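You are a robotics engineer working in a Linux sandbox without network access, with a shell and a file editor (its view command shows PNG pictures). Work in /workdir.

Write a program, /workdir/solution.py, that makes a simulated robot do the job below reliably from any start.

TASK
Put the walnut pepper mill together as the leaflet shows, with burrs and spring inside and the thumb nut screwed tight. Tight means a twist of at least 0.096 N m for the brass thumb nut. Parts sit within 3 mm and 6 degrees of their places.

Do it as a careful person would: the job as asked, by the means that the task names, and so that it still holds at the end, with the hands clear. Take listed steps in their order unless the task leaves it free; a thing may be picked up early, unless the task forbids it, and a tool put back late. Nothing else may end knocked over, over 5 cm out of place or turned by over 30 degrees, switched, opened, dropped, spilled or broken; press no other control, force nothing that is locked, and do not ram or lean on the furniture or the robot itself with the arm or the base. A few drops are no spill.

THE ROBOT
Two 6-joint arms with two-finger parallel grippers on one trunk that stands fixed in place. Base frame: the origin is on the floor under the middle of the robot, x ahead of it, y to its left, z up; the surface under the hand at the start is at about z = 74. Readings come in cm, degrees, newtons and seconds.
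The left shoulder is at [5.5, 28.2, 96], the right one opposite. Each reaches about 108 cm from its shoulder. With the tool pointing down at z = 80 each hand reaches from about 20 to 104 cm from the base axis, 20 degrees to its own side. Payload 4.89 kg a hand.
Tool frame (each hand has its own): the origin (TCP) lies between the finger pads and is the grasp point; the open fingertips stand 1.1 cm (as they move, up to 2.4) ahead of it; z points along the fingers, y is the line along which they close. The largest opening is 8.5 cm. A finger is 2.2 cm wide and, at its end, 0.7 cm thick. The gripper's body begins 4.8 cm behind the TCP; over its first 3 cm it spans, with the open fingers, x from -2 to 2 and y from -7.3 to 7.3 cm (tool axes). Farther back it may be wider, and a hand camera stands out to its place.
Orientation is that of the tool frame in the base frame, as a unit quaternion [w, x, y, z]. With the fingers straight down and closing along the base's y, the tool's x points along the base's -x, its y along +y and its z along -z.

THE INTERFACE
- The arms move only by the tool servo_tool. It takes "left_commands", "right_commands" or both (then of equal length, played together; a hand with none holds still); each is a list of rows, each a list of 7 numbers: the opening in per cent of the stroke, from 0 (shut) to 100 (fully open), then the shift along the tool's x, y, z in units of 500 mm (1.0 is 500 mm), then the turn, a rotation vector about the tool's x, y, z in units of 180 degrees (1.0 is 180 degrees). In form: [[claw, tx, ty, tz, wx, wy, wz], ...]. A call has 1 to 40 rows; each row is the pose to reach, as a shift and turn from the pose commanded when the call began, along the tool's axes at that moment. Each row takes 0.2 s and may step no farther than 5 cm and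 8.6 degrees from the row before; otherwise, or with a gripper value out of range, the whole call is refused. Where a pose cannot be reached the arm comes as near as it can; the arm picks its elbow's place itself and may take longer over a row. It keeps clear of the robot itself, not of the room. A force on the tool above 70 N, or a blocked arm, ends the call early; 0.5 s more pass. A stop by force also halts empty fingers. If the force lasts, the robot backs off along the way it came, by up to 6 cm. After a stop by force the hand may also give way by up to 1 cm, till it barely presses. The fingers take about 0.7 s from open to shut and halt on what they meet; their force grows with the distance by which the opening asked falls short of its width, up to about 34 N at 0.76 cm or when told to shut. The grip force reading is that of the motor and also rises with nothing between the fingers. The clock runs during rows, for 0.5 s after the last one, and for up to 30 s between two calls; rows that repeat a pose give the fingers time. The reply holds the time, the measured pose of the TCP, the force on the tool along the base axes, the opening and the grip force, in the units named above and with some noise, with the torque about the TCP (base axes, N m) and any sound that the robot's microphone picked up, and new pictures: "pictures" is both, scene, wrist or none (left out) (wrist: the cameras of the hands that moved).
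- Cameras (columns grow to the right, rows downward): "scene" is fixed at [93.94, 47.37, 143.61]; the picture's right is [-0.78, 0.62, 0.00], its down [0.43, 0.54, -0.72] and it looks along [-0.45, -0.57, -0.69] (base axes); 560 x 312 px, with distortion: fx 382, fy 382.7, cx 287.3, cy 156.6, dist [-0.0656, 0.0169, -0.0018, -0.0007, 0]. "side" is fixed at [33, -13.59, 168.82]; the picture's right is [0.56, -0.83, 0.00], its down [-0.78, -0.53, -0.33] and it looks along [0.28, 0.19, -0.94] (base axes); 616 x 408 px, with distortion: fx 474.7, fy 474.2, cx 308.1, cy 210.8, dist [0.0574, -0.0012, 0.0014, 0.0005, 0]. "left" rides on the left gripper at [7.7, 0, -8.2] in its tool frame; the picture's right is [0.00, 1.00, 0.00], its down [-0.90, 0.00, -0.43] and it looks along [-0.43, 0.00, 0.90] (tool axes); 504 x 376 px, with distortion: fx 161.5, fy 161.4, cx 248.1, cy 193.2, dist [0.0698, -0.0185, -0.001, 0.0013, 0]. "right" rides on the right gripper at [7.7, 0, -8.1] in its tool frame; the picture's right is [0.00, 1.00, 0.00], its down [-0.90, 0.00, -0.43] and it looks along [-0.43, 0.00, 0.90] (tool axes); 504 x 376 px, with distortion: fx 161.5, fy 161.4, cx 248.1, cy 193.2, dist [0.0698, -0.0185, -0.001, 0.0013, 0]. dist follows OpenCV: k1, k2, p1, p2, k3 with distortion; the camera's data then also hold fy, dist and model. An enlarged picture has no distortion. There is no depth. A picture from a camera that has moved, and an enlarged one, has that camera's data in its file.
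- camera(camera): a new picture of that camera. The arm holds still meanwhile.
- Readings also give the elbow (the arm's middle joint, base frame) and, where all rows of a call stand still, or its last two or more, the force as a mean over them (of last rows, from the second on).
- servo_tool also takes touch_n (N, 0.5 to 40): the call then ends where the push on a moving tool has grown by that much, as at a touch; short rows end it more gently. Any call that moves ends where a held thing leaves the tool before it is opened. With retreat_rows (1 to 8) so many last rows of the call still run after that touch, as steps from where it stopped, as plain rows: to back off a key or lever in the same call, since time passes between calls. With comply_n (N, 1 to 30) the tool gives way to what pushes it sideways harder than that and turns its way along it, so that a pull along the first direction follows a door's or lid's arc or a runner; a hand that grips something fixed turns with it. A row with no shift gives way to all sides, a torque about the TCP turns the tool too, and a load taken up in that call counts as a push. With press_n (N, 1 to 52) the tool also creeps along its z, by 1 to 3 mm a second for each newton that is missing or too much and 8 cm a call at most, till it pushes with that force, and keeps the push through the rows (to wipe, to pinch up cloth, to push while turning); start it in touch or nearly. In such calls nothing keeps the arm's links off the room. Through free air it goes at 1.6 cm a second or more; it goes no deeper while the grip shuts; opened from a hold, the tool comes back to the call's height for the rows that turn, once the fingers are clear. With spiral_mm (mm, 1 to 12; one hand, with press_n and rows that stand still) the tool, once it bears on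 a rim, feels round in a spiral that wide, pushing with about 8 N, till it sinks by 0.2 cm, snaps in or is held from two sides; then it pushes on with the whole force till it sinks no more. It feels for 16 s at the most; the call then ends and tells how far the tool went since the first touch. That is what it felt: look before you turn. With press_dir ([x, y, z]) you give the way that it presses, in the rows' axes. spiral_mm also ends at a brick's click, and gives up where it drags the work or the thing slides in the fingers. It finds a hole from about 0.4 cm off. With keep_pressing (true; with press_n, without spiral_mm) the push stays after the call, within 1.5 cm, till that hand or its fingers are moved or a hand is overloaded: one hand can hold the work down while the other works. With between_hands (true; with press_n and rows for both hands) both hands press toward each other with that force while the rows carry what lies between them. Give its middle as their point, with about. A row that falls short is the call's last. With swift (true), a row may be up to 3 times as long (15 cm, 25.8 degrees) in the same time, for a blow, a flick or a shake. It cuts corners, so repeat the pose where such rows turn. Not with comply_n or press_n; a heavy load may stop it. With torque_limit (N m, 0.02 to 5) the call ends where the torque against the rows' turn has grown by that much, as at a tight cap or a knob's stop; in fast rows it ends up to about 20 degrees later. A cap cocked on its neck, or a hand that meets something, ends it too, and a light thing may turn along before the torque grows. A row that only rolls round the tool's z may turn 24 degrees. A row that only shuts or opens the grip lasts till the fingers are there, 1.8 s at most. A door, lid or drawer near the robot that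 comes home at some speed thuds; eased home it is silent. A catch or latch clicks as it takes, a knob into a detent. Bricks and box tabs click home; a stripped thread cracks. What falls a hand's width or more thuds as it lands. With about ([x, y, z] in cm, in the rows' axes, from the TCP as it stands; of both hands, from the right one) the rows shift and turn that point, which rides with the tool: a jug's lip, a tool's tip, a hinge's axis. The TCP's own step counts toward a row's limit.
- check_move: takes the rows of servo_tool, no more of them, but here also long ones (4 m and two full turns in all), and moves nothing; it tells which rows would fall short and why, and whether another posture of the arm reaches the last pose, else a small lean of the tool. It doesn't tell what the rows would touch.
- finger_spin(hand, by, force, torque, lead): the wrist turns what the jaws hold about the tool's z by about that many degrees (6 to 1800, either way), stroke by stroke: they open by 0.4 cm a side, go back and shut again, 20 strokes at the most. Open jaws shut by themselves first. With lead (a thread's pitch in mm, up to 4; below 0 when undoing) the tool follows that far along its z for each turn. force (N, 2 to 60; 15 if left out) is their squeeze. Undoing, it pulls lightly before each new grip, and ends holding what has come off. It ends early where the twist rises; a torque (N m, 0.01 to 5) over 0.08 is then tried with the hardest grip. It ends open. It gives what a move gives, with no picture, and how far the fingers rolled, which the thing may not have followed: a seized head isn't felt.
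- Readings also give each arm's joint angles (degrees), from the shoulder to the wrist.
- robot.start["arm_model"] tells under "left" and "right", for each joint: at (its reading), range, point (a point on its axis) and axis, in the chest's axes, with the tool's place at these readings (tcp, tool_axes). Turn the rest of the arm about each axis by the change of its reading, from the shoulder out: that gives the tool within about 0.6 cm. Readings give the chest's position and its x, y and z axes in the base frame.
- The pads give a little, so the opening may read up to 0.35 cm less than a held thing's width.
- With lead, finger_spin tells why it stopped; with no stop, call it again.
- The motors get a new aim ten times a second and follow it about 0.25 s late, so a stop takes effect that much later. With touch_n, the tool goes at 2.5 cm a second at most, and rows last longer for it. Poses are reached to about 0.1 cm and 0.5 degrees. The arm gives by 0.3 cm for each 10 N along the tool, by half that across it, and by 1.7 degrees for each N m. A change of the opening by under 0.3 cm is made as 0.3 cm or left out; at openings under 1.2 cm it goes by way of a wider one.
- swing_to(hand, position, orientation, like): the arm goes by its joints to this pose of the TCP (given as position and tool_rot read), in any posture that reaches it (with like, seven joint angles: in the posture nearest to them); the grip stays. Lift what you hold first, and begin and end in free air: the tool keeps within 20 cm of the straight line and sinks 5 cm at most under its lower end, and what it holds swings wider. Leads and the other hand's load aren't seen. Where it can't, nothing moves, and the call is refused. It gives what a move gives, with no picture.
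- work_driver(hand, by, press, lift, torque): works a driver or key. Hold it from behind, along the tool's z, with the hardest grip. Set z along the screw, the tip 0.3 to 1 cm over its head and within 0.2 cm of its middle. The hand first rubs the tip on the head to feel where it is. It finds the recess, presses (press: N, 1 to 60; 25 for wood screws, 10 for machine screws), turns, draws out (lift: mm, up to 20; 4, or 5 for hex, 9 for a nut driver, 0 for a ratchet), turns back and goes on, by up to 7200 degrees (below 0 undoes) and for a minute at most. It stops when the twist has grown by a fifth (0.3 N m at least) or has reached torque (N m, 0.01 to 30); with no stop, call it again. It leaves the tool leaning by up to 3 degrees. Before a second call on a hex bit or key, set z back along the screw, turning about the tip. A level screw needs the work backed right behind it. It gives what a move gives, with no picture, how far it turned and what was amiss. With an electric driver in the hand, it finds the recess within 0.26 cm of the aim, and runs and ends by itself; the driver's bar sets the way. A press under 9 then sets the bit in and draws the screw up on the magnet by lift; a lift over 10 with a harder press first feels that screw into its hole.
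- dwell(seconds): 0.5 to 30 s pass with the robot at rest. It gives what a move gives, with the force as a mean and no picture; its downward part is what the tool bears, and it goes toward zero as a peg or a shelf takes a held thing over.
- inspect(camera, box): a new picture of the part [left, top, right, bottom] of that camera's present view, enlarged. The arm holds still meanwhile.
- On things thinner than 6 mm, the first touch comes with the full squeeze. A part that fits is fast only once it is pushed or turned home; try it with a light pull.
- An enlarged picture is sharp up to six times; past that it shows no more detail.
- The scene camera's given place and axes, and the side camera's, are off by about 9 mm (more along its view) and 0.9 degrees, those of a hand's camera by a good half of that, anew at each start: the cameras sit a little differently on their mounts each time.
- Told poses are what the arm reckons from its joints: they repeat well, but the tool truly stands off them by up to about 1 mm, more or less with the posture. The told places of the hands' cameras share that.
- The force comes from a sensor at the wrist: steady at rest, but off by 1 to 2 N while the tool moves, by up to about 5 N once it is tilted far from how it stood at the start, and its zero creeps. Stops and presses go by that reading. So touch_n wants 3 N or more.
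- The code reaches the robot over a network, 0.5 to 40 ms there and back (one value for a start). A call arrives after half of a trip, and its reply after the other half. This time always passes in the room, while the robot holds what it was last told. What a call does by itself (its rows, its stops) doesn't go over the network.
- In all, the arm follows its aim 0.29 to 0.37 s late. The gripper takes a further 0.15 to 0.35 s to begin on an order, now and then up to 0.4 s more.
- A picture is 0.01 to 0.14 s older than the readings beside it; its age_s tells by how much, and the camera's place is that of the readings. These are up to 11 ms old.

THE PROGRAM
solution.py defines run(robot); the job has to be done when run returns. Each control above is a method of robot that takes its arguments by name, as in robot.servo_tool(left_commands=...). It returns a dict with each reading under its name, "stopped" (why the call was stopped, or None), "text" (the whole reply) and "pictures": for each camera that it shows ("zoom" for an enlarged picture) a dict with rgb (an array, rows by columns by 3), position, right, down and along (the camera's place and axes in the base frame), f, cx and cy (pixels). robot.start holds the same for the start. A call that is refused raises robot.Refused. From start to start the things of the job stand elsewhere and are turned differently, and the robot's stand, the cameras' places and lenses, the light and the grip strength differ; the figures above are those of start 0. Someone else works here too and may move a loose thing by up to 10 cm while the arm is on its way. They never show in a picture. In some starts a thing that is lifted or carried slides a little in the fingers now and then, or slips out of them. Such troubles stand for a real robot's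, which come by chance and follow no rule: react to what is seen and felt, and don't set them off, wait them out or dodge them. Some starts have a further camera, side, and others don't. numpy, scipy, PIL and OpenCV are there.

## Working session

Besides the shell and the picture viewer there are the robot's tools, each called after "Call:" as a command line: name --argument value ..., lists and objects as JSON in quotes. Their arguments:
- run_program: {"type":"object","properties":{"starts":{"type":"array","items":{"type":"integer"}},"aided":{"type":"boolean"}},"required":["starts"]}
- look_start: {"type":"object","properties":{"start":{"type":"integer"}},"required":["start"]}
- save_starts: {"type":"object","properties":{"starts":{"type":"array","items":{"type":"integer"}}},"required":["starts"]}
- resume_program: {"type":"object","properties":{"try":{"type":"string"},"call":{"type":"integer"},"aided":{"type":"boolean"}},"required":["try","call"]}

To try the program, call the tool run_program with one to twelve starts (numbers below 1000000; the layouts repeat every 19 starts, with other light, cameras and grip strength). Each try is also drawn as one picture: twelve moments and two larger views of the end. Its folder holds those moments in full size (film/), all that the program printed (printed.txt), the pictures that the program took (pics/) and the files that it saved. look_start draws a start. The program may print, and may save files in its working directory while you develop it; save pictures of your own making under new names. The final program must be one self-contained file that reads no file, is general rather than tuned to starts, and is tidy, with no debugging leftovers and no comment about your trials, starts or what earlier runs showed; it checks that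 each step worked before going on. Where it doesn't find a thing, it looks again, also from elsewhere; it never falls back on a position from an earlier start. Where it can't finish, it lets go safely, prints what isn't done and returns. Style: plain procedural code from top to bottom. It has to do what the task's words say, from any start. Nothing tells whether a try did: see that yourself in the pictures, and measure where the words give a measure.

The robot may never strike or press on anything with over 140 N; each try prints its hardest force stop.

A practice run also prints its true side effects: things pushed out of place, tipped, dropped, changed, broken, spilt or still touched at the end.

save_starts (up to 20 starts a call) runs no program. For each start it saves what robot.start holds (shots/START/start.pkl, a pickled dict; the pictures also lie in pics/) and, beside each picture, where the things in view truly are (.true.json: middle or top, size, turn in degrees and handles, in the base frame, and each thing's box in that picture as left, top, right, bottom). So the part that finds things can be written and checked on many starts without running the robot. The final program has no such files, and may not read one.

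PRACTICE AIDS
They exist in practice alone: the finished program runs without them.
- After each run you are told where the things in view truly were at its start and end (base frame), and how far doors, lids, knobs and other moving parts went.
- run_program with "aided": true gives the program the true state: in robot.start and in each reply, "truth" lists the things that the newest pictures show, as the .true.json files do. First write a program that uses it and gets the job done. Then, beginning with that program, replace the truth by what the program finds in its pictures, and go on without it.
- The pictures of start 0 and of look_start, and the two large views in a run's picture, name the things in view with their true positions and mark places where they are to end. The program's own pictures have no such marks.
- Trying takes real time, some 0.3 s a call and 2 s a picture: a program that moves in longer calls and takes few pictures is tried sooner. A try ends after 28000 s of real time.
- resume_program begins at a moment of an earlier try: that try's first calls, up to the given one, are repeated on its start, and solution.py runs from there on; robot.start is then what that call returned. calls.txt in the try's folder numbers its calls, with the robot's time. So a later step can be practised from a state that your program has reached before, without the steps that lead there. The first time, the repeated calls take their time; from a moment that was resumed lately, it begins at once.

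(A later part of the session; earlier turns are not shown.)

```bash
cd /workdir/dev; cat p7_work.py; cat dbg.py; cat r6.py; cat mk.sh
```

```text
# ---------------------------------------------------------------- taking and mounting

def check_load(cell, hand):
    arm = cell["arms"][hand]
    if not width_fits(*arm["load"], arm["width"]):
        raise Trouble("the %s is not in the fingers as it should be" % arm["load"][0])


def measure_part(cell, name, views):
    """Measure a loose part in a far view, or in that and a close one, which has the last word on how it lies."""
    model, expected, close = MODELS[name], cell["parts"][name], len(views) > 1
    reach, favour = (0.5, 0.15) if close else (2.0, 0.5)
    pose = fit_resting(cell, name, views, place(expected, model["middle"]), reach, expected, favour)
    if np.divide(*support([(model, views[-1])], pose, 2.5)) < max(0.45 - 0.05 * mistakes_at(cell, name, expected), 0.3):
        raise mistake(cell, name, "is not where it was seen")
    if angle(pose[:3, 2], UP) < 5:
        pose = turned(pose, turn_vector(swing(pose[:3, 2], UP)), place(pose, model["middle"]))
    if name == "ring":
        pose = ring_way_up(cell, views if close else [], pose, expected)
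    cell["parts"][name] = at_rest(cell, name, pose)


def grasp(cell, name, plan, hands):
    """Close a hand on a part; plan chooses hand, grip and opening.  Gives the hand, or None if no plan holds."""
    views = []
    for close in (False, True):
        chosen = plan(cell, name, hands)
        if chosen is None:
            return None
        hand, held, opening = chosen
        hands, arm, before = [hand], cell["arms"][hand], cell["parts"][name]
        park(cell, OTHER[hand])
        tool = before @ inverse(held)
        travel(cell, hand, back_off(tool, 3.5) if close else lifted(tool, safe_height(cell, hand, tool)), opening)
        if not on_shaft(cell, name):
            views.append(look(cell, hand, place(before, MODELS[name]["skin"]), 0.6 if close else 1.5))
            measure_part(cell, name, views)
    if angle(before[:3, 2], cell["parts"][name][:3, 2]) > 20:
        return None
    tool = cell["parts"][name] @ inverse(held)
    move(cell, hand, back_off(tool, 2.5), 1.0)
    if move(cell, hand, tool, 0.5, touch_n=6) and np.linalg.norm(arm["pose"][:3, 3] - tool[:3, 3]) > 0.3:
        raise Trouble("the fingers met something on their way to the %s" % name)
    set_jaws(cell, hand, 0)
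    if not width_fits(name, held, arm["width"]):
        set_jaws(cell, hand, opening)
        raise lose(cell, name, before[:3, 3])
    arm["load"] = name, held
    del cell["parts"][name]
    return hand


def take(cell, name, plan, hands=HANDS):
    hand = grasp(cell, name, plan, hands)
    if hand:
        move(cell, hand, shifted(cell["arms"][hand]["aim"], 2.5 * UP), 0.8)
        check_load(cell, hand)
        if not askew(cell["arms"][hand]["load"][1]):
            find_in_hand(cell, hand)
    return hand


def let_go(cell, hand, pose):
    """Open the fingers and lift the hand; the load is then taken to lie at that pose."""
    arm = cell["arms"][hand]
    name, held = arm["load"]
    arm["load"], arm["screwing"], cell["parts"][name] = None, False, pose
    set_jaws(cell, hand, max(arm["width"], grip_width(name, held)) + 1.2)
    rise(cell, hand)


def set_down(cell, hand):
    """Put the load down on a free spot of the board, and look for it again if it is left to fall over."""
    name, held = cell["arms"][hand]["load"]
    park(cell, OTHER[hand])
    part = plan_set_down(cell, hand)
    tool = part @ inverse(held)
    travel(cell, hand, shifted(tool, 1.5 * UP))
    move(cell, hand, shifted(tool, -0.05 * UP), 0.1, touch_n=3.5)
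    let_go(cell, hand, part)
    tilt = angle(part[:3, 2], UP)
    if 12 < tilt and all(abs(tilt - rest) > 12 for rest in (*TOPPLED.get(name, ()), 180)):
        cell["missing"][name] = part[:3, 3]
        survey(cell)


def shift(cell, name):
    """Move a part to a handier place or nearer to upright; where no hand can get at it, move what is in the way."""
    parts = cell["parts"]
    near = sorted(parts.keys() - cell["missing"].keys(), key=lambda each: np.linalg.norm((parts[each] - parts[name])[:2, 3]))
    for count, other in itertools.product((1, 3), near[:4]):
        rest = {each: pose for each, pose in parts.items() if each == name or each not in [other, *near[:count]]}
        if plan_shift(dict(cell, parts=rest), name) and plan_shift(cell, other):
            hand = take(cell, other, plan_shift)
            if hand:
                set_down(cell, hand)
            return
    raise mistake(cell, name, "lies where no hand can get at it")


def steer(cell, hand, goal):
    """Bring the tool to a pose as closely as the arm can, correcting by its readings."""
    arm = cell["arms"][hand]
    move(cell, hand, goal, 1.0)
    for _ in range(3):
        miss = goal[:3, 3] - arm["pose"][:3, 3]
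        if np.hypot(*miss[:2]) < 0.05:
            break
        aim = shifted(arm["aim"], miss * [1, 1, 0])
        servo(cell, hand, [shifted(aim, 0.3 * UP), aim, aim])


def sight_seat(cell, hand):
    """Hover by the shaft and measure it and the load; gives the load's pose if it could sink to the foot's underside."""
    name, held = cell["arms"][hand]["load"]
    mill, choices = cell["parts"]["mill"], {}
    for spin, worth in seat_ratings(cell, hand, name, held, range(0, 360, 90 if name in KEYED else 15)).items():
        tool = spins(mill, [spin])[0] @ inverse(held)
        if name == "crank" and "nut" in cell["parts"]:
            to_nut = place(inverse(mill), cell["parts"]["nut"][:3, 3])
            worth -= max(level(spin) @ to_nut, 0) * 100 / np.linalg.norm(to_nut) ** 3
        choices[spin] = worth, lifted(tool, safe_height(cell, hand, tool))
    if not choices:
        raise Trouble("the %s can't be brought to its seat with this grip" % name)
    spin, views = views_of_mill(cell, hand, choices, 0.4, place(mill, MODELS["foot"]["skin"]))
    check_load(cell, hand)
    fit_mill(cell, views)
    find_in_hand(cell, hand)
    held = cell["arms"][hand]["load"][1]
    if name == "nut" and (np.hypot(*held[:2, 3]) > 0.5 or angle(held[:3, 2], -UP) > 8):
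        raise Trouble("the nut has slid too far in the fingers to be turned")
    return spins(cell["parts"]["mill"], [spin])[0]


def lowest_release(cell, hand, tool):
    """How far down the shaft the hand can bring its load before it would touch the mill."""
    arm = cell["arms"][hand]
    name, points = arm["load"][0], place(cell["parts"]["mill"], MODELS["mill"]["edges"][:, :3])
    for height in SEAT[name] + np.arange(0, 1.6, 0.05):
        above = [shifted(tool, (height + more) * UP) for more in (0, 1, 3, 6)]
        if all(posture(arm, pose, 4) and clearance(cell, gripper_boxes(pose, arm["width"]),
                                                    (points, np.ones(len(points)))) > 0.1 for pose in above):
            return height
    raise Trouble("the %s can't be brought down to its seat with this grip" % name)


def sweep(cell, hand, pose, axis, by):
    """Turn the load about the shaft to either side of a pose, as far as the arm can, and back to it."""
    angles = by * np.r_[np.linspace(0, -1, 6), np.linspace(-1, 1, 11), np.linspace(1, 0, 6), 0]
    poses = [turned(pose, spin * UP, axis) for spin in angles]
    things = obstacles(cell, hand, ["mill"])
    servo(cell, hand, [pose for pose in poses if room_at(cell, hand, pose, 2.0, things, leeway=4) > 0.1] or [pose])


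def lower(cell, hand, line, height, step):
    """Feel the way down till the load is at that height over the foot's underside; gives the height reached."""
    arm = cell["arms"][hand]
    if height < arm["aim"][2, 3] - line[2, 3]:
        move(cell, hand, shifted(line, height * UP), step, touch_n=4)
    return arm["pose"][2, 3] - line[2, 3]


def thread(cell, hand, seat, hops):
    """Lower the load down the shaft by touch; tells whether it got to its seat.

    Where it catches, it is lifted a little and tried close by.  A square hole is turned to and fro on the shaft's
    shoulder till it drops on, and then once more through its play, which leaves the shaft true to it.
    """
    arm = cell["arms"][hand]
    name, held = arm["load"]
    tool = seat @ inverse(held)
    goal, slack = (SEAT[name] + 0.1, 0.6) if name == "nut" else (lowest_release(cell, hand, tool), 0.22)
    travel(cell, hand, lifted(tool, safe_height(cell, hand, tool)))
    steer(cell, hand, shifted(tool, (SHAFT_TOP + 0.4) * UP))
    centred = shifted(arm["aim"], (tool[2, 3] - arm["aim"][2, 3]) * UP)
    for count, hop in enumerate(hops):
        line = shifted(centred, turn([0, 0, heading_of(tool[:3, 0])]) @ hop)
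        if count:
            move(cell, hand, shifted(arm["aim"], 0.4 * UP), 0.2)
            move(cell, hand, shifted(line, (arm["aim"][2, 3] - line[2, 3]) * UP))
        reached = lower(cell, hand, line, max(goal, SHOULDER - 0.6), 0.1)
        if name in KEYED and abs(reached - SHOULDER) < 0.4:
            sweep(cell, hand, shifted(line, (reached - 0.15) * UP), seat[:3, 3], KEY_PLAY * (1 + count % 3))
            reached = lower(cell, hand, line, SHOULDER - 0.6, 0.1)
        if reached < SHOULDER - 0.4:
            if name in KEYED:
                sweep(cell, hand, arm["aim"], seat[:3, 3], KEY_PLAY)
            if lower(cell, hand, line, goal + 1.2, 0.5) < goal + 1.4:
                lower(cell, hand, line, goal, 0.1)
        check_load(cell, hand)
        if arm["pose"][2, 3] - line[2, 3] < goal + slack + 0.03 * count:
            return True
    return False


def bring_to_seat(cell, hand):
    """Thread the load on the shaft, measuring anew and searching wider where it won't go; gives its pose."""
    name = cell["arms"][hand]["load"][0]
    for radius, first in ((0.12, 0), (0.25, 0), (0.18, 45)):
        seat = sight_seat(cell, hand)
        if thread(cell, hand, seat, [np.zeros(3)] + [radius * level(first + way) for way in (0, 180, 90, 270)]):
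            if name in KEYED:
                cell["parts"]["mill"] = seat
            return seat @ frame(SEAT[name] * UP)
    raise Trouble("the %s catches on the shaft" % name)


def seated(cell, hand, name):
    """Look for a part on the shaft; tells whether it is down on its seat."""
    cell["parts"].pop(name, None)
    height = find_on_shaft(cell, hand, name)
    if height is None:
        cell["missing"].setdefault(name, cell["parts"]["mill"][:3, 3] + [5, 0, 0])
        return False
    cell["missing"].pop(name, None)
    return height < dict(spring=0.7, crank=0.6).get(name, 0.27)


def count_in(cell, name):
    """From now on a seated part is a piece of the mill."""
    part, mill = cell["parts"].pop(name), cell["parts"]["mill"]
    if name == "crank":
        cell["parts"]["mill"] = frame(mill[:3, 3], turn([0, 0, heading_of(part[:3, 0])]))
    cell["done"].append(name)
    MODELS["mill"] = mill_model(cell["done"])
    print("the %s is on" % name)


def confirm(cell, hand, name):
    if not seated(cell, hand, name):
        raise Trouble("the %s is not on its seat" % name)
    count_in(cell, name)


# ---------------------------------------------------------------- the nut

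def steady_mill(cell, hand):
    """Slide the open fingers round the foot and shut them."""
    arm, (_, tool) = cell["arms"][hand], plan_hold(cell, hand)
    park(cell, OTHER[hand])
    travel(cell, hand, stand_off(tool, 8), STROKE)
    arm["steadies"] = True
    if move(cell, hand, tool, 0.5, touch_n=6) and np.linalg.norm(arm["pose"][:3, 3] - tool[:3, 3]) > 0.3:
        raise lose(cell, "mill", cell["parts"]["mill"][:3, 3])
    set_jaws(cell, hand, WIDTH["mill"] + 0.6)
    set_jaws(cell, hand, 0)
    if abs(arm["width"] - WIDTH["mill"]) > 0.45:
        raise lose(cell, "mill", cell["parts"]["mill"][:3, 3])


def leave_mill(cell, hand):
    arm = cell["arms"][hand]
    set_jaws(cell, hand, STROKE)
    move(cell, hand, stand_off(arm["aim"], 8), 1.0)
    arm["steadies"] = False


def spin_nut(cell, hand, by, seat):
    """Turn the nut stroke by stroke, then roll the open hand back and centre it; tells whether the twist rose."""
    arm = cell["arms"][hand]
    reply = control(cell, "finger_spin", hand=hand, by=by, force=20, torque=1.9 * TIGHT, lead=PITCH_MM * np.sign(by))
    arm["aim"], roll = arm["pose"], reply[hand + "_joint angles"][6] * arm["side"]
    notice_slips(cell)
    set_jaws(cell, hand, WIDTH["nut"] + 1.0)
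    servo(cell, hand, spins(lifted(arm["aim"], arm["aim"][2, 3] + 0.2), np.linspace(0, roll, 2 + int(abs(roll) / 8))))
    arm["load"] = "nut", upright_grip("nut", heading_of(arm["aim"][:3, 0]), 0, 0.1)
    move(cell, hand, seat @ inverse(arm["load"][1]))
    return "twist" in (reply["stopped"] or "")


def twist_felt(cell, hand, readings):
    return np.mean([control(cell, "dwell", seconds=0.5)[hand + "_wrist_torque"][2] for _ in range(readings)])


def prove_twist(cell, hand):
    """Turn the nut on in small steps with the hardest grip; gives the twist that it has stood."""
    arm = cell["arms"][hand]
    at_ease, twists = twist_felt(cell, hand, 6), [0.0]
    set_jaws(cell, hand, 0)
    check_load(cell, hand)
    while len(twists) < 28 and twists[-1] < 1.9 * TIGHT:
        servo(cell, hand, spins(arm["aim"], (1.5, 1.5)))
        twists.append(twist_felt(cell, hand, 3) - at_ease)
    set_jaws(cell, hand, WIDTH["nut"] + 1.0)
    return max(twists)


def screw_down(cell, hand):
    """Run the nut down its thread and tighten it; a nut that binds early is backed off and started again."""
    arm, bindings = cell["arms"][hand], 0
    nut, seat = (arm["pose"] @ arm["load"][1])[:3, 3], place(cell["parts"]["mill"], SEAT["nut"] * UP)
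    to_go, seat = nut[2] - seat[2], frame(seat + (nut - seat) * [0.5, 0.5, 0])
    for count, by in enumerate([150] + [600] * 11):
        bound = spin_nut(cell, hand, by, seat)
        to_go -= 0 if bound else by / 360 * PITCH_MM / 10
        if bound and to_go > 0.4 and count < 5:
            spin_nut(cell, hand, -180, seat)
        elif bound or to_go < -0.25:
            twist, bindings = prove_twist(cell, hand), bindings + bound
            print("the nut stands a twist of %.2f N m" % twist)
            if twist > 1.4 * TIGHT or bindings == 3:
                return
    raise Trouble("the nut does not come tight")


def fasten(cell):
    """One hand steadies the foot while the other puts the nut on and screws it tight."""
    hands = [hand for hand in HANDS if plan_hold(cell, OTHER[hand])]
    if not hands:
        return shift(cell, "mill")
    if on_shaft(cell, "nut"):
        steady_mill(cell, OTHER[hands[0]])
        hand = grasp(cell, "nut", plan_mount, hands[:1])
        if hand is None:
            raise Trouble("no hand can get at the nut")
    else:
        if plan_mount(cell, "nut", hands) is None:
            return shift(cell, "nut")
        hand = take(cell, "nut", plan_mount, hands)
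        if hand is None:
            return
        steady_mill(cell, OTHER[hand])
        bring_to_seat(cell, hand)
    cell["arms"][hand]["screwing"] = True
    screw_down(cell, hand)
    let_go(cell, hand, cell["parts"]["mill"] @ frame(SEAT["nut"] * UP))
    park(cell, hand)
    leave_mill(cell, OTHER[hand])
    park(cell, OTHER[hand])
    confirm(cell, hand, "nut")


# ---- development tail
import pickle, time, traceback
np.set_printoptions(precision=2, suppress=True, linewidth=160)
NAMES={'mill foot':'foot','white cone burr':'cone','grey ring burr':'ring','steel spring':'spring','walnut barrel':'barrel','brass bearing disc':'disc','walnut mill head':'head','brass crank':'crank','brass thumb nut':'nut','grey plastic board':'board'}
D=dict(truth={},n=0,t=0,log=open('log.txt','w'))
import builtins
def log(*a): builtins.print('%.1f'%D['t'],*a,file=D['log'],flush=True)
def note(r):
    for t in r.get('truth',[]) or []:
        if t['name'] in NAMES: D['truth'][NAMES[t['name']]]=t
    D['t']=r.get('time',D['t'])
_control=control
def control(cell,name,**a):
    if D['t']>3000: raise SystemError('time cap')
    r=_control(cell,name,**a); note(r); D['calls']=D.get('calls',0)+1
    if name=='inspect': D['pic']=r['pictures']['zoom']
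    else:
        h=D['h']=a.get('hand') or ('left' if 'left_commands' in a else 'right' if 'right_commands' in a else D['h'])
        log('#%d'%D['calls'],name,h,len(a.get(h+'_commands',[])),{k:v for k,v in a.items() if 'commands' not in k},cell['arms'][h]['pose'][:3,3],'F',r[h+'_ft_force'],'T',r[h+'_wrist_torque'],'w',r[h+'_grip_width'],'j7',r[h+'_joint angles'][6],r['stopped'] or '',
            ' | '.join(l for l in r['text'].split('\n') if not l.startswith(('left_','right_','time:','chest')) and 'joints allow' not in l))
    return r
_snap=snap
def snap(cell,hand,box):
    v=_snap(cell,hand,box); D['n']+=1; v['id']=D['n']; p=D['pic']; a=cell['arms'][hand]
    if not D.get('nosave'): pickle.dump(dict(jpg=cv2.imencode('.png',p['rgb'])[1],pose=v['pose'],f=v['f'],c=v['centre'],blocks=v['blocks'],hand=hand,tool=a['pose'],lens=a['lens'],width=a['width'],load=a['load'],parts=dict(cell.get('parts',{})),done=list(cell.get('done',[])),board=cell.get('board'),truth=dict(D['truth'])),open('v%03d.pkl'%D['n'],'wb'))
    log('#%d'%D['calls'],'view',D['n'],hand,np.round(box))
    return v
_settle=settle
def settle(pairs,*a,**k):
    pose,q=_settle(pairs,*a,**k)
    if not D.get('quiet'):
        nm=[n for n,m in MODELS.items() if m is pairs[0][0]]
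        log('   fit',nm,[v.get('id') for _,v in pairs],'%.2f'%q,pose[:3,3],'z',pose[:3,2],'yaw %.1f'%heading_of(pose[:3,0]))
        D.setdefault('fits',[]).append((nm[0] if nm and nm[0]!='mill' else pairs[0][0]['solids'],[(v.get('id'),v['pose']) for _,v in pairs],pose,q)); pickle.dump(D['fits'],open('fits.pkl','wb'))
    return pose,q
def truth_pose(t):
    p=np.array(t['centre'],float); p[2]=t['foot_top_z'][0]
    if t['name']=='brass crank': p-=2.4*level(t['yaw'])
    return frame(p,turn([0,0,t['yaw']]))
def true_survey(cell):
    b=D['truth']['board']; cell['board']=frame(b['centre'][:2]+[b['foot_top_z'][1]],turn([0,0,b['yaw']+90]))
    cell['parts']={n:truth_pose(t) for n,t in D['truth'].items() if n!='board'}
def checkpoint(cell,tag):
    pickle.dump(({k:v for k,v in cell.items() if k not in('robot','reply')},D['truth']),open('ck_%s_%d.pkl'%(tag,D['calls']),'wb')); log('checkpoint',tag,D['calls'])
def tr(*names): return ' '.join('%s %s %s tilt %s yaw %s;'%(n,D['truth'][n]['centre'],D['truth'][n]['foot_top_z'],D['truth'][n]['tilt'],D['truth'][n]['yaw']) for n in names)
def save_view(v,name,**more):
    pickle.dump(dict(jpg=cv2.imencode('.png',np.uint8(np.clip(v['rgb']+.5,0,255)))[1],pose=v['pose'],f=v['f'],c=v['centre'],blocks=v['blocks'],truth=dict(D['truth']),**more),open(name+'.pkl','wb'))
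_print=print
def print(*a):
    log('PRINT',*a)
    if not (str(a[0]).startswith('the ') and str(a[0]).endswith(' is on')): _print('%.0f #%d'%(D['t'],D['calls']),*a)
_advance=advance
def advance(cell,name):
    checkpoint(cell,name); return _advance(cell,name)
_overview=overview
def overview(cell,hand,middle):
    D['nosave']=1
    try: v=_overview(cell,hand,middle)
    finally: D['nosave']=0
    save_view(v,'mos_%d'%D['calls'],board=cell['board'],covered=np.packbits(v['rgb'].sum(2)>0),arms=cell['arms']); return v
_guesses=guesses
def guesses(*a):
    D['quiet']=1; g=_guesses(*a); D['quiet']=0
    log('guesses',' '.join('%s %.0f %s t%.0f;'%(n,w,np.round(place(p,MODELS[n]['middle']),1),angle(p[:3,2],UP)) for w,n,p,v in g)); return g
_fit_resting=fit_resting
def fit_resting(cell,name,views,*a):
    q=D.get('quiet'); D['quiet']=1; p=_fit_resting(cell,name,views,*a); D['quiet']=q
    if not q:
        s=np.divide(*support([(MODELS[name],v) for v in views],p))
        log('   rest',name,[v['id'] for v in views],'%.2f'%s,p[:3,3],'z',p[:3,2],'yaw %.1f'%heading_of(p[:3,0]))
        D.setdefault('fits',[]).append((name if name!='mill' else MODELS[name]['solids'],[(v.get('id'),v['pose']) for v in views],p,s))
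    return p
def wrapped(fn):
    def f(cell,*a):
        r=fn(cell,*a); log('==',fn.__name__,[x for x in a if isinstance(x,(str,float))],'->',r if np.ndim(r)==0 else ''); return r
    return f
for _n in ('find_on_shaft','lowest_release','shift','calibrate','prove_twist','spin_nut','stands_well','thread','lower'): globals()[_n]=wrapped(globals()[_n])
_teeth=teeth_showing
def teeth_showing(*a):
    r=_teeth(*a); log('teeth',r); return r
#!/bin/bash
cd /workdir/dev; cat "$@" > ../solution.py
```

```bash
cd /workdir/dev; cat rp.py; cat t45.py; cat t46.py; cat t25.py; cat dry.py
```

```text
def rep(f,a,b):
    s=open(f).read(); assert s.count(a)==1,(f,a,s.count(a)); open(f,'w').write(s.replace(a,b))
def between(f,a,b,new):
    s=open(f).read(); i=s.index(a); j=s.index(b,i) if b else len(s); open(f,'w').write(s[:i]+new+s[j:])
exec(open('t25.py').read().replace('__name__=="__main__"',"False"))
P=builtins.print
run='/workdir/runs/027_start62'
cell,T=L(run+'/ck_ring_59.pkl'); MODELS['mill']=mill_model(cell['done'])
for z in (75.0,75.1,75.2,75.3):
    cell['parts']['mill'][2,3]=z; P(z,np.round(crank_headings(cell)))
for k in range(19):
    out=[]
    for seed in range(3):
        cell=mk(k); rng=np.random.default_rng(seed); m=cell['parts']['mill']
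        if seed: cell['parts']['mill']=shifted(m@frame(rot=turn([0,0,rng.normal(0,8)])),np.r_[rng.normal(0,.4,2),0]); cell['board']=shifted(cell['board'],np.r_[rng.normal(0,.2,2),0])
        out.append(len(crank_headings(cell)))
    P(k,m[:2,3],place(inverse(cell['board']),m[:3,3])[:2],out,stands_well(cell))
exec(open('t25.py').read().replace('__name__=="__main__"',"False"))
P=builtins.print
run='/workdir/runs/027_start62'
cell,T=L(run+'/ck_ring_185.pkl'); MODELS['mill']=mill_model(cell['done'])
z=L(run+'/v100.pkl'); hand='left'; arm=cell['arms'][hand]; arm['pose']=arm['aim']=z['tool']; arm['load']=z['load']; arm['width']=5.5; cell['parts']=z['parts']
o=cell['arms']['right']; o['pose']=frame([46,-46,105.2],tool_rot(180))
part=plan_set_down(cell,hand); goal=shifted(part@inverse(arm['load'][1]),1.5*UP)
start,things=arm['aim'],obstacles(cell,hand); width=5.5
lowest=max(safe_height(cell,hand,start),safe_height(cell,hand,goal))
P('start',start[:3,3],start[:3,2],'%.0f'%heading_of(start[:3,0]),'goal',goal[:3,3],goal[:3,2],'%.0f'%heading_of(goal[:3,0]),'part z',part[:3,2],'lowest',lowest)
for extra,draw_in,detour in itertools.product((0,),(0,1),(0,360)):
    up,over=lifted(start,lowest+extra),lifted(goal,lowest+extra)
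    first,second=eased(arm,up,draw_in),eased(arm,over,draw_in)
    way=glide(up,first)+glide(first,second,detour=detour)+glide(second,over)+glide(over,goal,1.0)
    bad=[(k,p) for k,p in enumerate(way) if room_at(cell,hand,p,width,things,True,4)<.1]
    P('  ',draw_in,detour,'n',len(way),'bad',[k for k,_ in bad][:30],*([bad[0][1][:3,3],why(cell,hand,bad[0][1],width,things,True)] if bad else []))
import sys
exec(open('dry.py').read().replace("__name__=='__main__'","False"))
def why(cell,hand,tool,width,things,loaded=False):
    arm=cell['arms'][hand]; st=posture(arm,tool)
    if st is None: return 'no posture'
    b=gripper_boxes(tool,width)+link_boxes(st['joints'])+(load_box(arm,tool) if loaded else [])
    c=[clearance(cell,[x],things) for x in b]; k=int(np.argmin(c))
    e=clearance(cell,[b[k]],(np.zeros((1,3)),np.ones(1)))
    return 'box %d room %.2f (env %.2f) roll %.0f'%(k,c[k],e,st['roll'])
def mk(k,seed=None):
    rng=np.random.default_rng(k if seed is None else seed); MODELS['mill']=mill_model([]); st,board,parts=layout(k,rng)
    return dict(arms={h:make_arm(st,h) for h in HANDS},parts=parts,board=board,done=[],missing={},crank_headings=[])
if __name__=="__main__":
  for k in (11,16):
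    cell=mk(k); p=cell['parts']['cone']; print=builtins.print
    print(k,'cone in board',place(inverse(cell['board']),place(p,MODELS['cone']['middle'])),'axis',p[:3,2], 'board',cell['board'][:3,3])
    print({n:np.round(place(inverse(cell['board']),q[:3,3])[:2],1) for n,q in cell['parts'].items()})
    hand='right' if p[1,3]<0 else 'left'
    pts,w=obstacles(cell,hand,['cone'],False)
    for held in shifting_grips(cell,'cone')[-18:]+[g for g in shifting_grips(cell,'cone') if (p@inverse(g))[2,2]<-.9][:12]:
        tool=p@inverse(held); print(tool[:3,3],tool[:3,2],tool[:3,1],why(cell,hand,tool,grip_width('cone',held)+.9,(pts,w)))
# kinematic dry run: fake robot, perfect perception
import sys,json
exec(open('dv.py').read())
import builtins
NAMES['mill foot']='mill'
G=globals()
W={}; S={}
def say(*a):
    S['log'].append(' '.join(map(str,a)))
    if S['verbose']: builtins.print('%5.0f'%S['t'],*a)
G['print']=lambda *a: say('PRINT',*a)
def layout(k,rng):
    st=L(f'../shots/{k}/start.pkl'); T={}
    for f in glob.glob(f'../shots/{k}/pics/*.true.json'):
        j=json.load(open(f)); j=j['things'] if isinstance(j,dict) else j
        for t in j: T[t['name']]=t
    b=T['grey plastic board']; board=frame(b['centre'][:2]+[b['foot_top_z'][1]],turn([0,0,b['yaw']+90])); c=dict(board=board)
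    parts={}
    for n,t in T.items():
        if n not in NAMES: continue
        n=NAMES[n]; p=truth_pose(t)
        if t['tilt']>5:
            mid=np.array(t['centre'])
            if t['tilt']<40:
                l=place(inverse(board),mid); out=board[:3,0]*np.sign(l[0]) if abs(l[0])/14>abs(l[1])/28 else board[:3,1]*np.sign(l[1])
                rot=turn(np.cross(UP,out)*t['tilt'])@turn([0,0,t['yaw']])
            else: rot=turn(level(rng.uniform(0,360))*t['tilt'])
            p=frame(mid-rot@MODELS[n]['middle'],rot)
        parts[n]=at_rest(c,n,p)
    return st,board,parts
def fall(n,pose,rng):
    tilt=angle(pose[:3,2],UP); half=MODELS[n]['half']; steep=np.degrees(np.arctan2(half[:2].max(),half[2]))
    if n=='crank': steep=50
    rests=[0,*TOPPLED.get(n,()),180]
    if tilt<steep-3: r=0
    else: r=min(rests[1:],key=lambda r:abs(r-tilt)) if len(rests)>2 else (0 if tilt<88 else 180)
    if n=='spring' and r==180: pose=pose@frame(2.4*UP,turn([180,0,0])); r=0; tilt=180-tilt
    ax=unit(np.cross(UP,pose[:3,2])) if 0.01<tilt<179.99 else np.array([1.,0,0])
    pose=turned(pose,ax*(r-tilt),place(pose,MODELS[n]['middle']))
    return at_rest(S,n,pose)
class Fake:
    class Refused(Exception): pass
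    def __init__(s,st):
        s.start=st; s.arms={h:make_arm(st,h) for h in HANDS}
    def reply(s,stopped=None):
        r=dict(stopped=stopped,text='',time=S['t'])
        for h,a in s.arms.items():
            x,y,z,w=Rotation.from_matrix(a['pose'][:3,:3]).as_quat(); stn=posture(a,a['pose'],12)
            r.update({h+'_position':list(a['pose'][:3,3]),h+'_tool_rot':[w,x,y,z],h+'_grip_width':a['width'],h+'_wrist_torque':[0,0,S.get('tw',0)],h+'_joint angles':[0]*7})
        return r
    def dwell(s,seconds): S['t']+=seconds; return s.reply()
    def finger_spin(s,hand,by,**k): S['t']+=60; S['spun']=S.get('spun',0)+by; return s.reply('twist' if S['spun']>2000 else None)
    def servo_tool(s,touch_n=None,**k):
        (key,rows),=k.items(); hand=key[:-9]; a=s.arms[hand]; assert 1<=len(rows)<=40
        start=prev=a['pose']; S['calls']+=1; S['t']+=.5+.2*len(rows)
        for r in rows:
            p=start@frame(np.array(r[1:4])*50,turn(np.array(r[4:])*180)); d=inverse(prev)@p; tv=turn_vector(d[:3,:3])
            if np.linalg.norm(d[:3,3])>5 or np.linalg.norm(tv)>(24 if np.linalg.norm(tv[:2])<.01 and np.linalg.norm(d[:3,3])<.01 else 8.6): say('!! REFUSED step',d[:3,3],tv); raise s.Refused('step')
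            prev=p
        if S.get('spun',0)>2000 and a['load'] and a['width']<2.2: S['tw']=S.get('tw',0)+.05
        worst=(9,None)
        for r in rows:
            p=start@frame(np.array(r[1:4])*50,turn(np.array(r[4:])*180)); a['pose']=p; want=r[0]/100*STROKE
            if posture(a,p,8) is None: say('!! posture',hand,p[:3,3])
            if a['load']:
                n,held=a['load']
                if want>a['width']+.3:
                    pose=p@held; a['load']=None; a['width']=want
                    if n!='mill' and np.linalg.norm((pose-W['mill'])[:2,3])<.8:
                        say('seated',n,'from',np.round(pose[2,3]-W['mill'][2,3]-SEAT[n],2)); S['on'][n]=frame([0,0,SEAT[n]],inverse(W['mill'])[:3,:3]@pose[:3,:3])
                    else: W[n]=fall(n,pose,S['rng']); say('put',n,W[n][:3,3],'tilt %.0f -> %.0f'%(angle(pose[:3,2],UP),angle(W[n][:3,2],UP)))
            elif want<.3 and a['width']>.3:
                a['width']=0
                for n,pose in [(n,W['mill']@q) for n,q in S['on'].items() if n=='nut']+sorted(W.items(),key=lambda e:np.linalg.norm((e[1]@frame(MODELS[e[0]]['middle']*[0,0,1])-p)[:2,3])):
                    if np.linalg.norm(place(inverse(p)@pose,MODELS[n]['core'])-[0,0,1.5],axis=1).min()<(2.2 if n=='barrel' else 1.5):
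                        held=inverse(p)@pose; a['width']=grip_width(n,held)
                        if not (n=='mill' and S['cell']['arms'][hand]['steadies']):
                            a['load']=n,held; W.pop(n,None); S['on'].pop(n,None); say('took',n,hand,'tilt %.0f'%angle(pose[:3,2],UP),'lean %.0f'%angle(p[:3,2],-UP))
                        break
            elif want>.3: a['width']=want
            c=dict(board=S['board'],parts={n:q for n,q in W.items() if not(n=='mill' and S['cell']['arms'][hand]['steadies'])},arms=s.arms)
            room=room_at(c,hand,p,a['width'],obstacles(c,hand),leeway=8)
            if -8<room<worst[0]: worst=(room,p[:3,3])
        if worst[0]<-.12: say('!! room %.2f'%worst[0],hand,worst[1],a['load'] and a['load'][0],'w',a['width'])
        a=s.arms[hand]
        if a['load'] and S['rng'].random()<S['slip'] and a['load'][0]!='mill' and not S['cell']['arms'][hand]['screwing'] and abs(a['pose'][2,3]-start[2,3])>.5 and np.linalg.norm((a['pose']-W['mill'])[:2,3])>6:
            n,held=a['load']; a['load']=None; a['width']=0; W[n]=scatter(n,(a['pose']@held)[:3,3],3); say('SLIP',n,W[n][:3,3],'tilt %.0f'%angle(W[n][:3,2],UP)); return s.reply('left the tool')
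        return s.reply()
def scatter(n,near,r):
    rng=S['rng']
    for k in range(1000):
        spot=near+rng.normal(0,r+k/100,3); way=ways_to_lie(dict(board=S['board'],done=[]),n,None,9); way=way[rng.integers(len(way))]; rot=way[rng.integers(len(way))]
        p=at_rest(S,n,frame(spot-rot@MODELS[n]['middle'],rot)); sk=place(p,MODELS[n]['skin']); ob=on_board(S,sk)
        if ob.any()!=ob.all() or place(inverse(S['board']),sk)[:,0].max()>13: continue
        if all(np.linalg.norm(sk[:,None,:2]-place(q,MODELS[m]['skin'])[None,:,:2],axis=2).min()>.5 for m,q in W.items() if m!=n): return p
def find_board(cell):
    S['cell']=cell
    for hand,arm in cell['arms'].items():
        move(cell,hand,lifted(arm['aim'],TABLE+36)); move(cell,hand,frame([62,22*arm['side'],TABLE+36],tool_rot(180)))
        arm['lens']=arm['mount']=inverse(tool_of(cell['robot'].start,hand))@camera_of(cell['robot'].start['pictures'][hand])
    cell['board']=S['board']
def overview(cell,hand,middle):
    park(cell,OTHER[hand]); stand=frame([middle[0]+3.5,middle[1],cell['board'][2,3]+SURVEY_HEIGHT-8],tool_rot(180))
    while posture(cell['arms'][hand],stand) is None: stand=eased(cell['arms'][hand],stand,.2)
    travel(cell,hand,stand,STROKE); return middle
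def guesses(cell,view,names): return [(1,n,W[n],view) for n in names if n in W and np.abs(W[n][:2,3]-view[:2]).max()<20]
def sort_out(found): return {n:p for _,n,p,_ in found}
def look(cell,hand,points,margin=0): S['t']+=1; S['looks']+=1; return dict(blocks=[])
def find_in_hand(cell,hand): cell['arms'][hand]['load']=cell['robot'].arms[hand]['load']
def measure_part(cell,name,views): cell['parts'][name]=W[name]
def fit_mill(cell,views): cell['parts']['mill']=frame(W['mill'][:3,3],turn([0,0,heading_of(cell['parts']['mill'][:3,0])])); W['mill']=cell['parts']['mill']
def find_on_shaft(cell,hand,name):
    mill,arm=cell['parts']['mill'],cell['arms'][hand]
    choices={heading:(0,frame(place(mill,(SHAFT_TOP+6)*UP),tool_rot(heading))) for heading in (180,110,250)}; choices['as it is']=0.5,arm['aim']
    _,views=views_of_mill(cell,hand,choices,0.5,None)
    if len(views)<2: say('one view only',name)
    if name not in S['on']: return None
    cell['parts'][name]=W['mill']@S['on'][name]
    if name=='crank': W['mill']=frame(W['mill'][:3,3],cell['parts'][name][:3,:3]); S['on'][name]=frame(SEAT[name]*UP)
    return 0.
def dry(k,seed,slip=0.,verbose=False,scramble=0):
    rng=np.random.default_rng(seed); MODELS['mill']=mill_model([]); st,board,parts=layout(k,rng)
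    S.clear(); S.update(board=board,t=0,calls=0,looks=0,log=[],verbose=verbose,rng=rng,slip=slip,on={}); W.clear(); W.update(parts)
    for n in rng.permutation(ORDER)[:scramble]: W[n]=scatter(n,W[n][:3,3],4); say('scrambled',n,W[n][:3,3],'tilt %.0f'%angle(W[n][:3,2],UP))
    t=time.time(); run(Fake(st))
    odd=[l for l in S['log'] if l.startswith(('!!','one view')) or l.startswith('PRINT') and not l.endswith((' is on','together','N m','the fingers'))]
    builtins.print(k,seed,S['log'][-1],'| t %.0f calls %d cpu %.0f'%(S['t'],S['calls'],time.time()-t),'moves',' '.join(l.split()[1] for l in S['log'] if l.startswith('put')),'slips',sum(l.startswith('SLIP') for l in S['log']),flush=True)
    for l in list(dict.fromkeys(odd))[:5]: builtins.print('     ',odd.count(l),'x',l)
if __name__=='__main__':
    a=sys.argv[1:]
    for k in eval(a[0]): dry(k%19,k,float(a[1]),bool(int(a[2])),int(a[3]))
```

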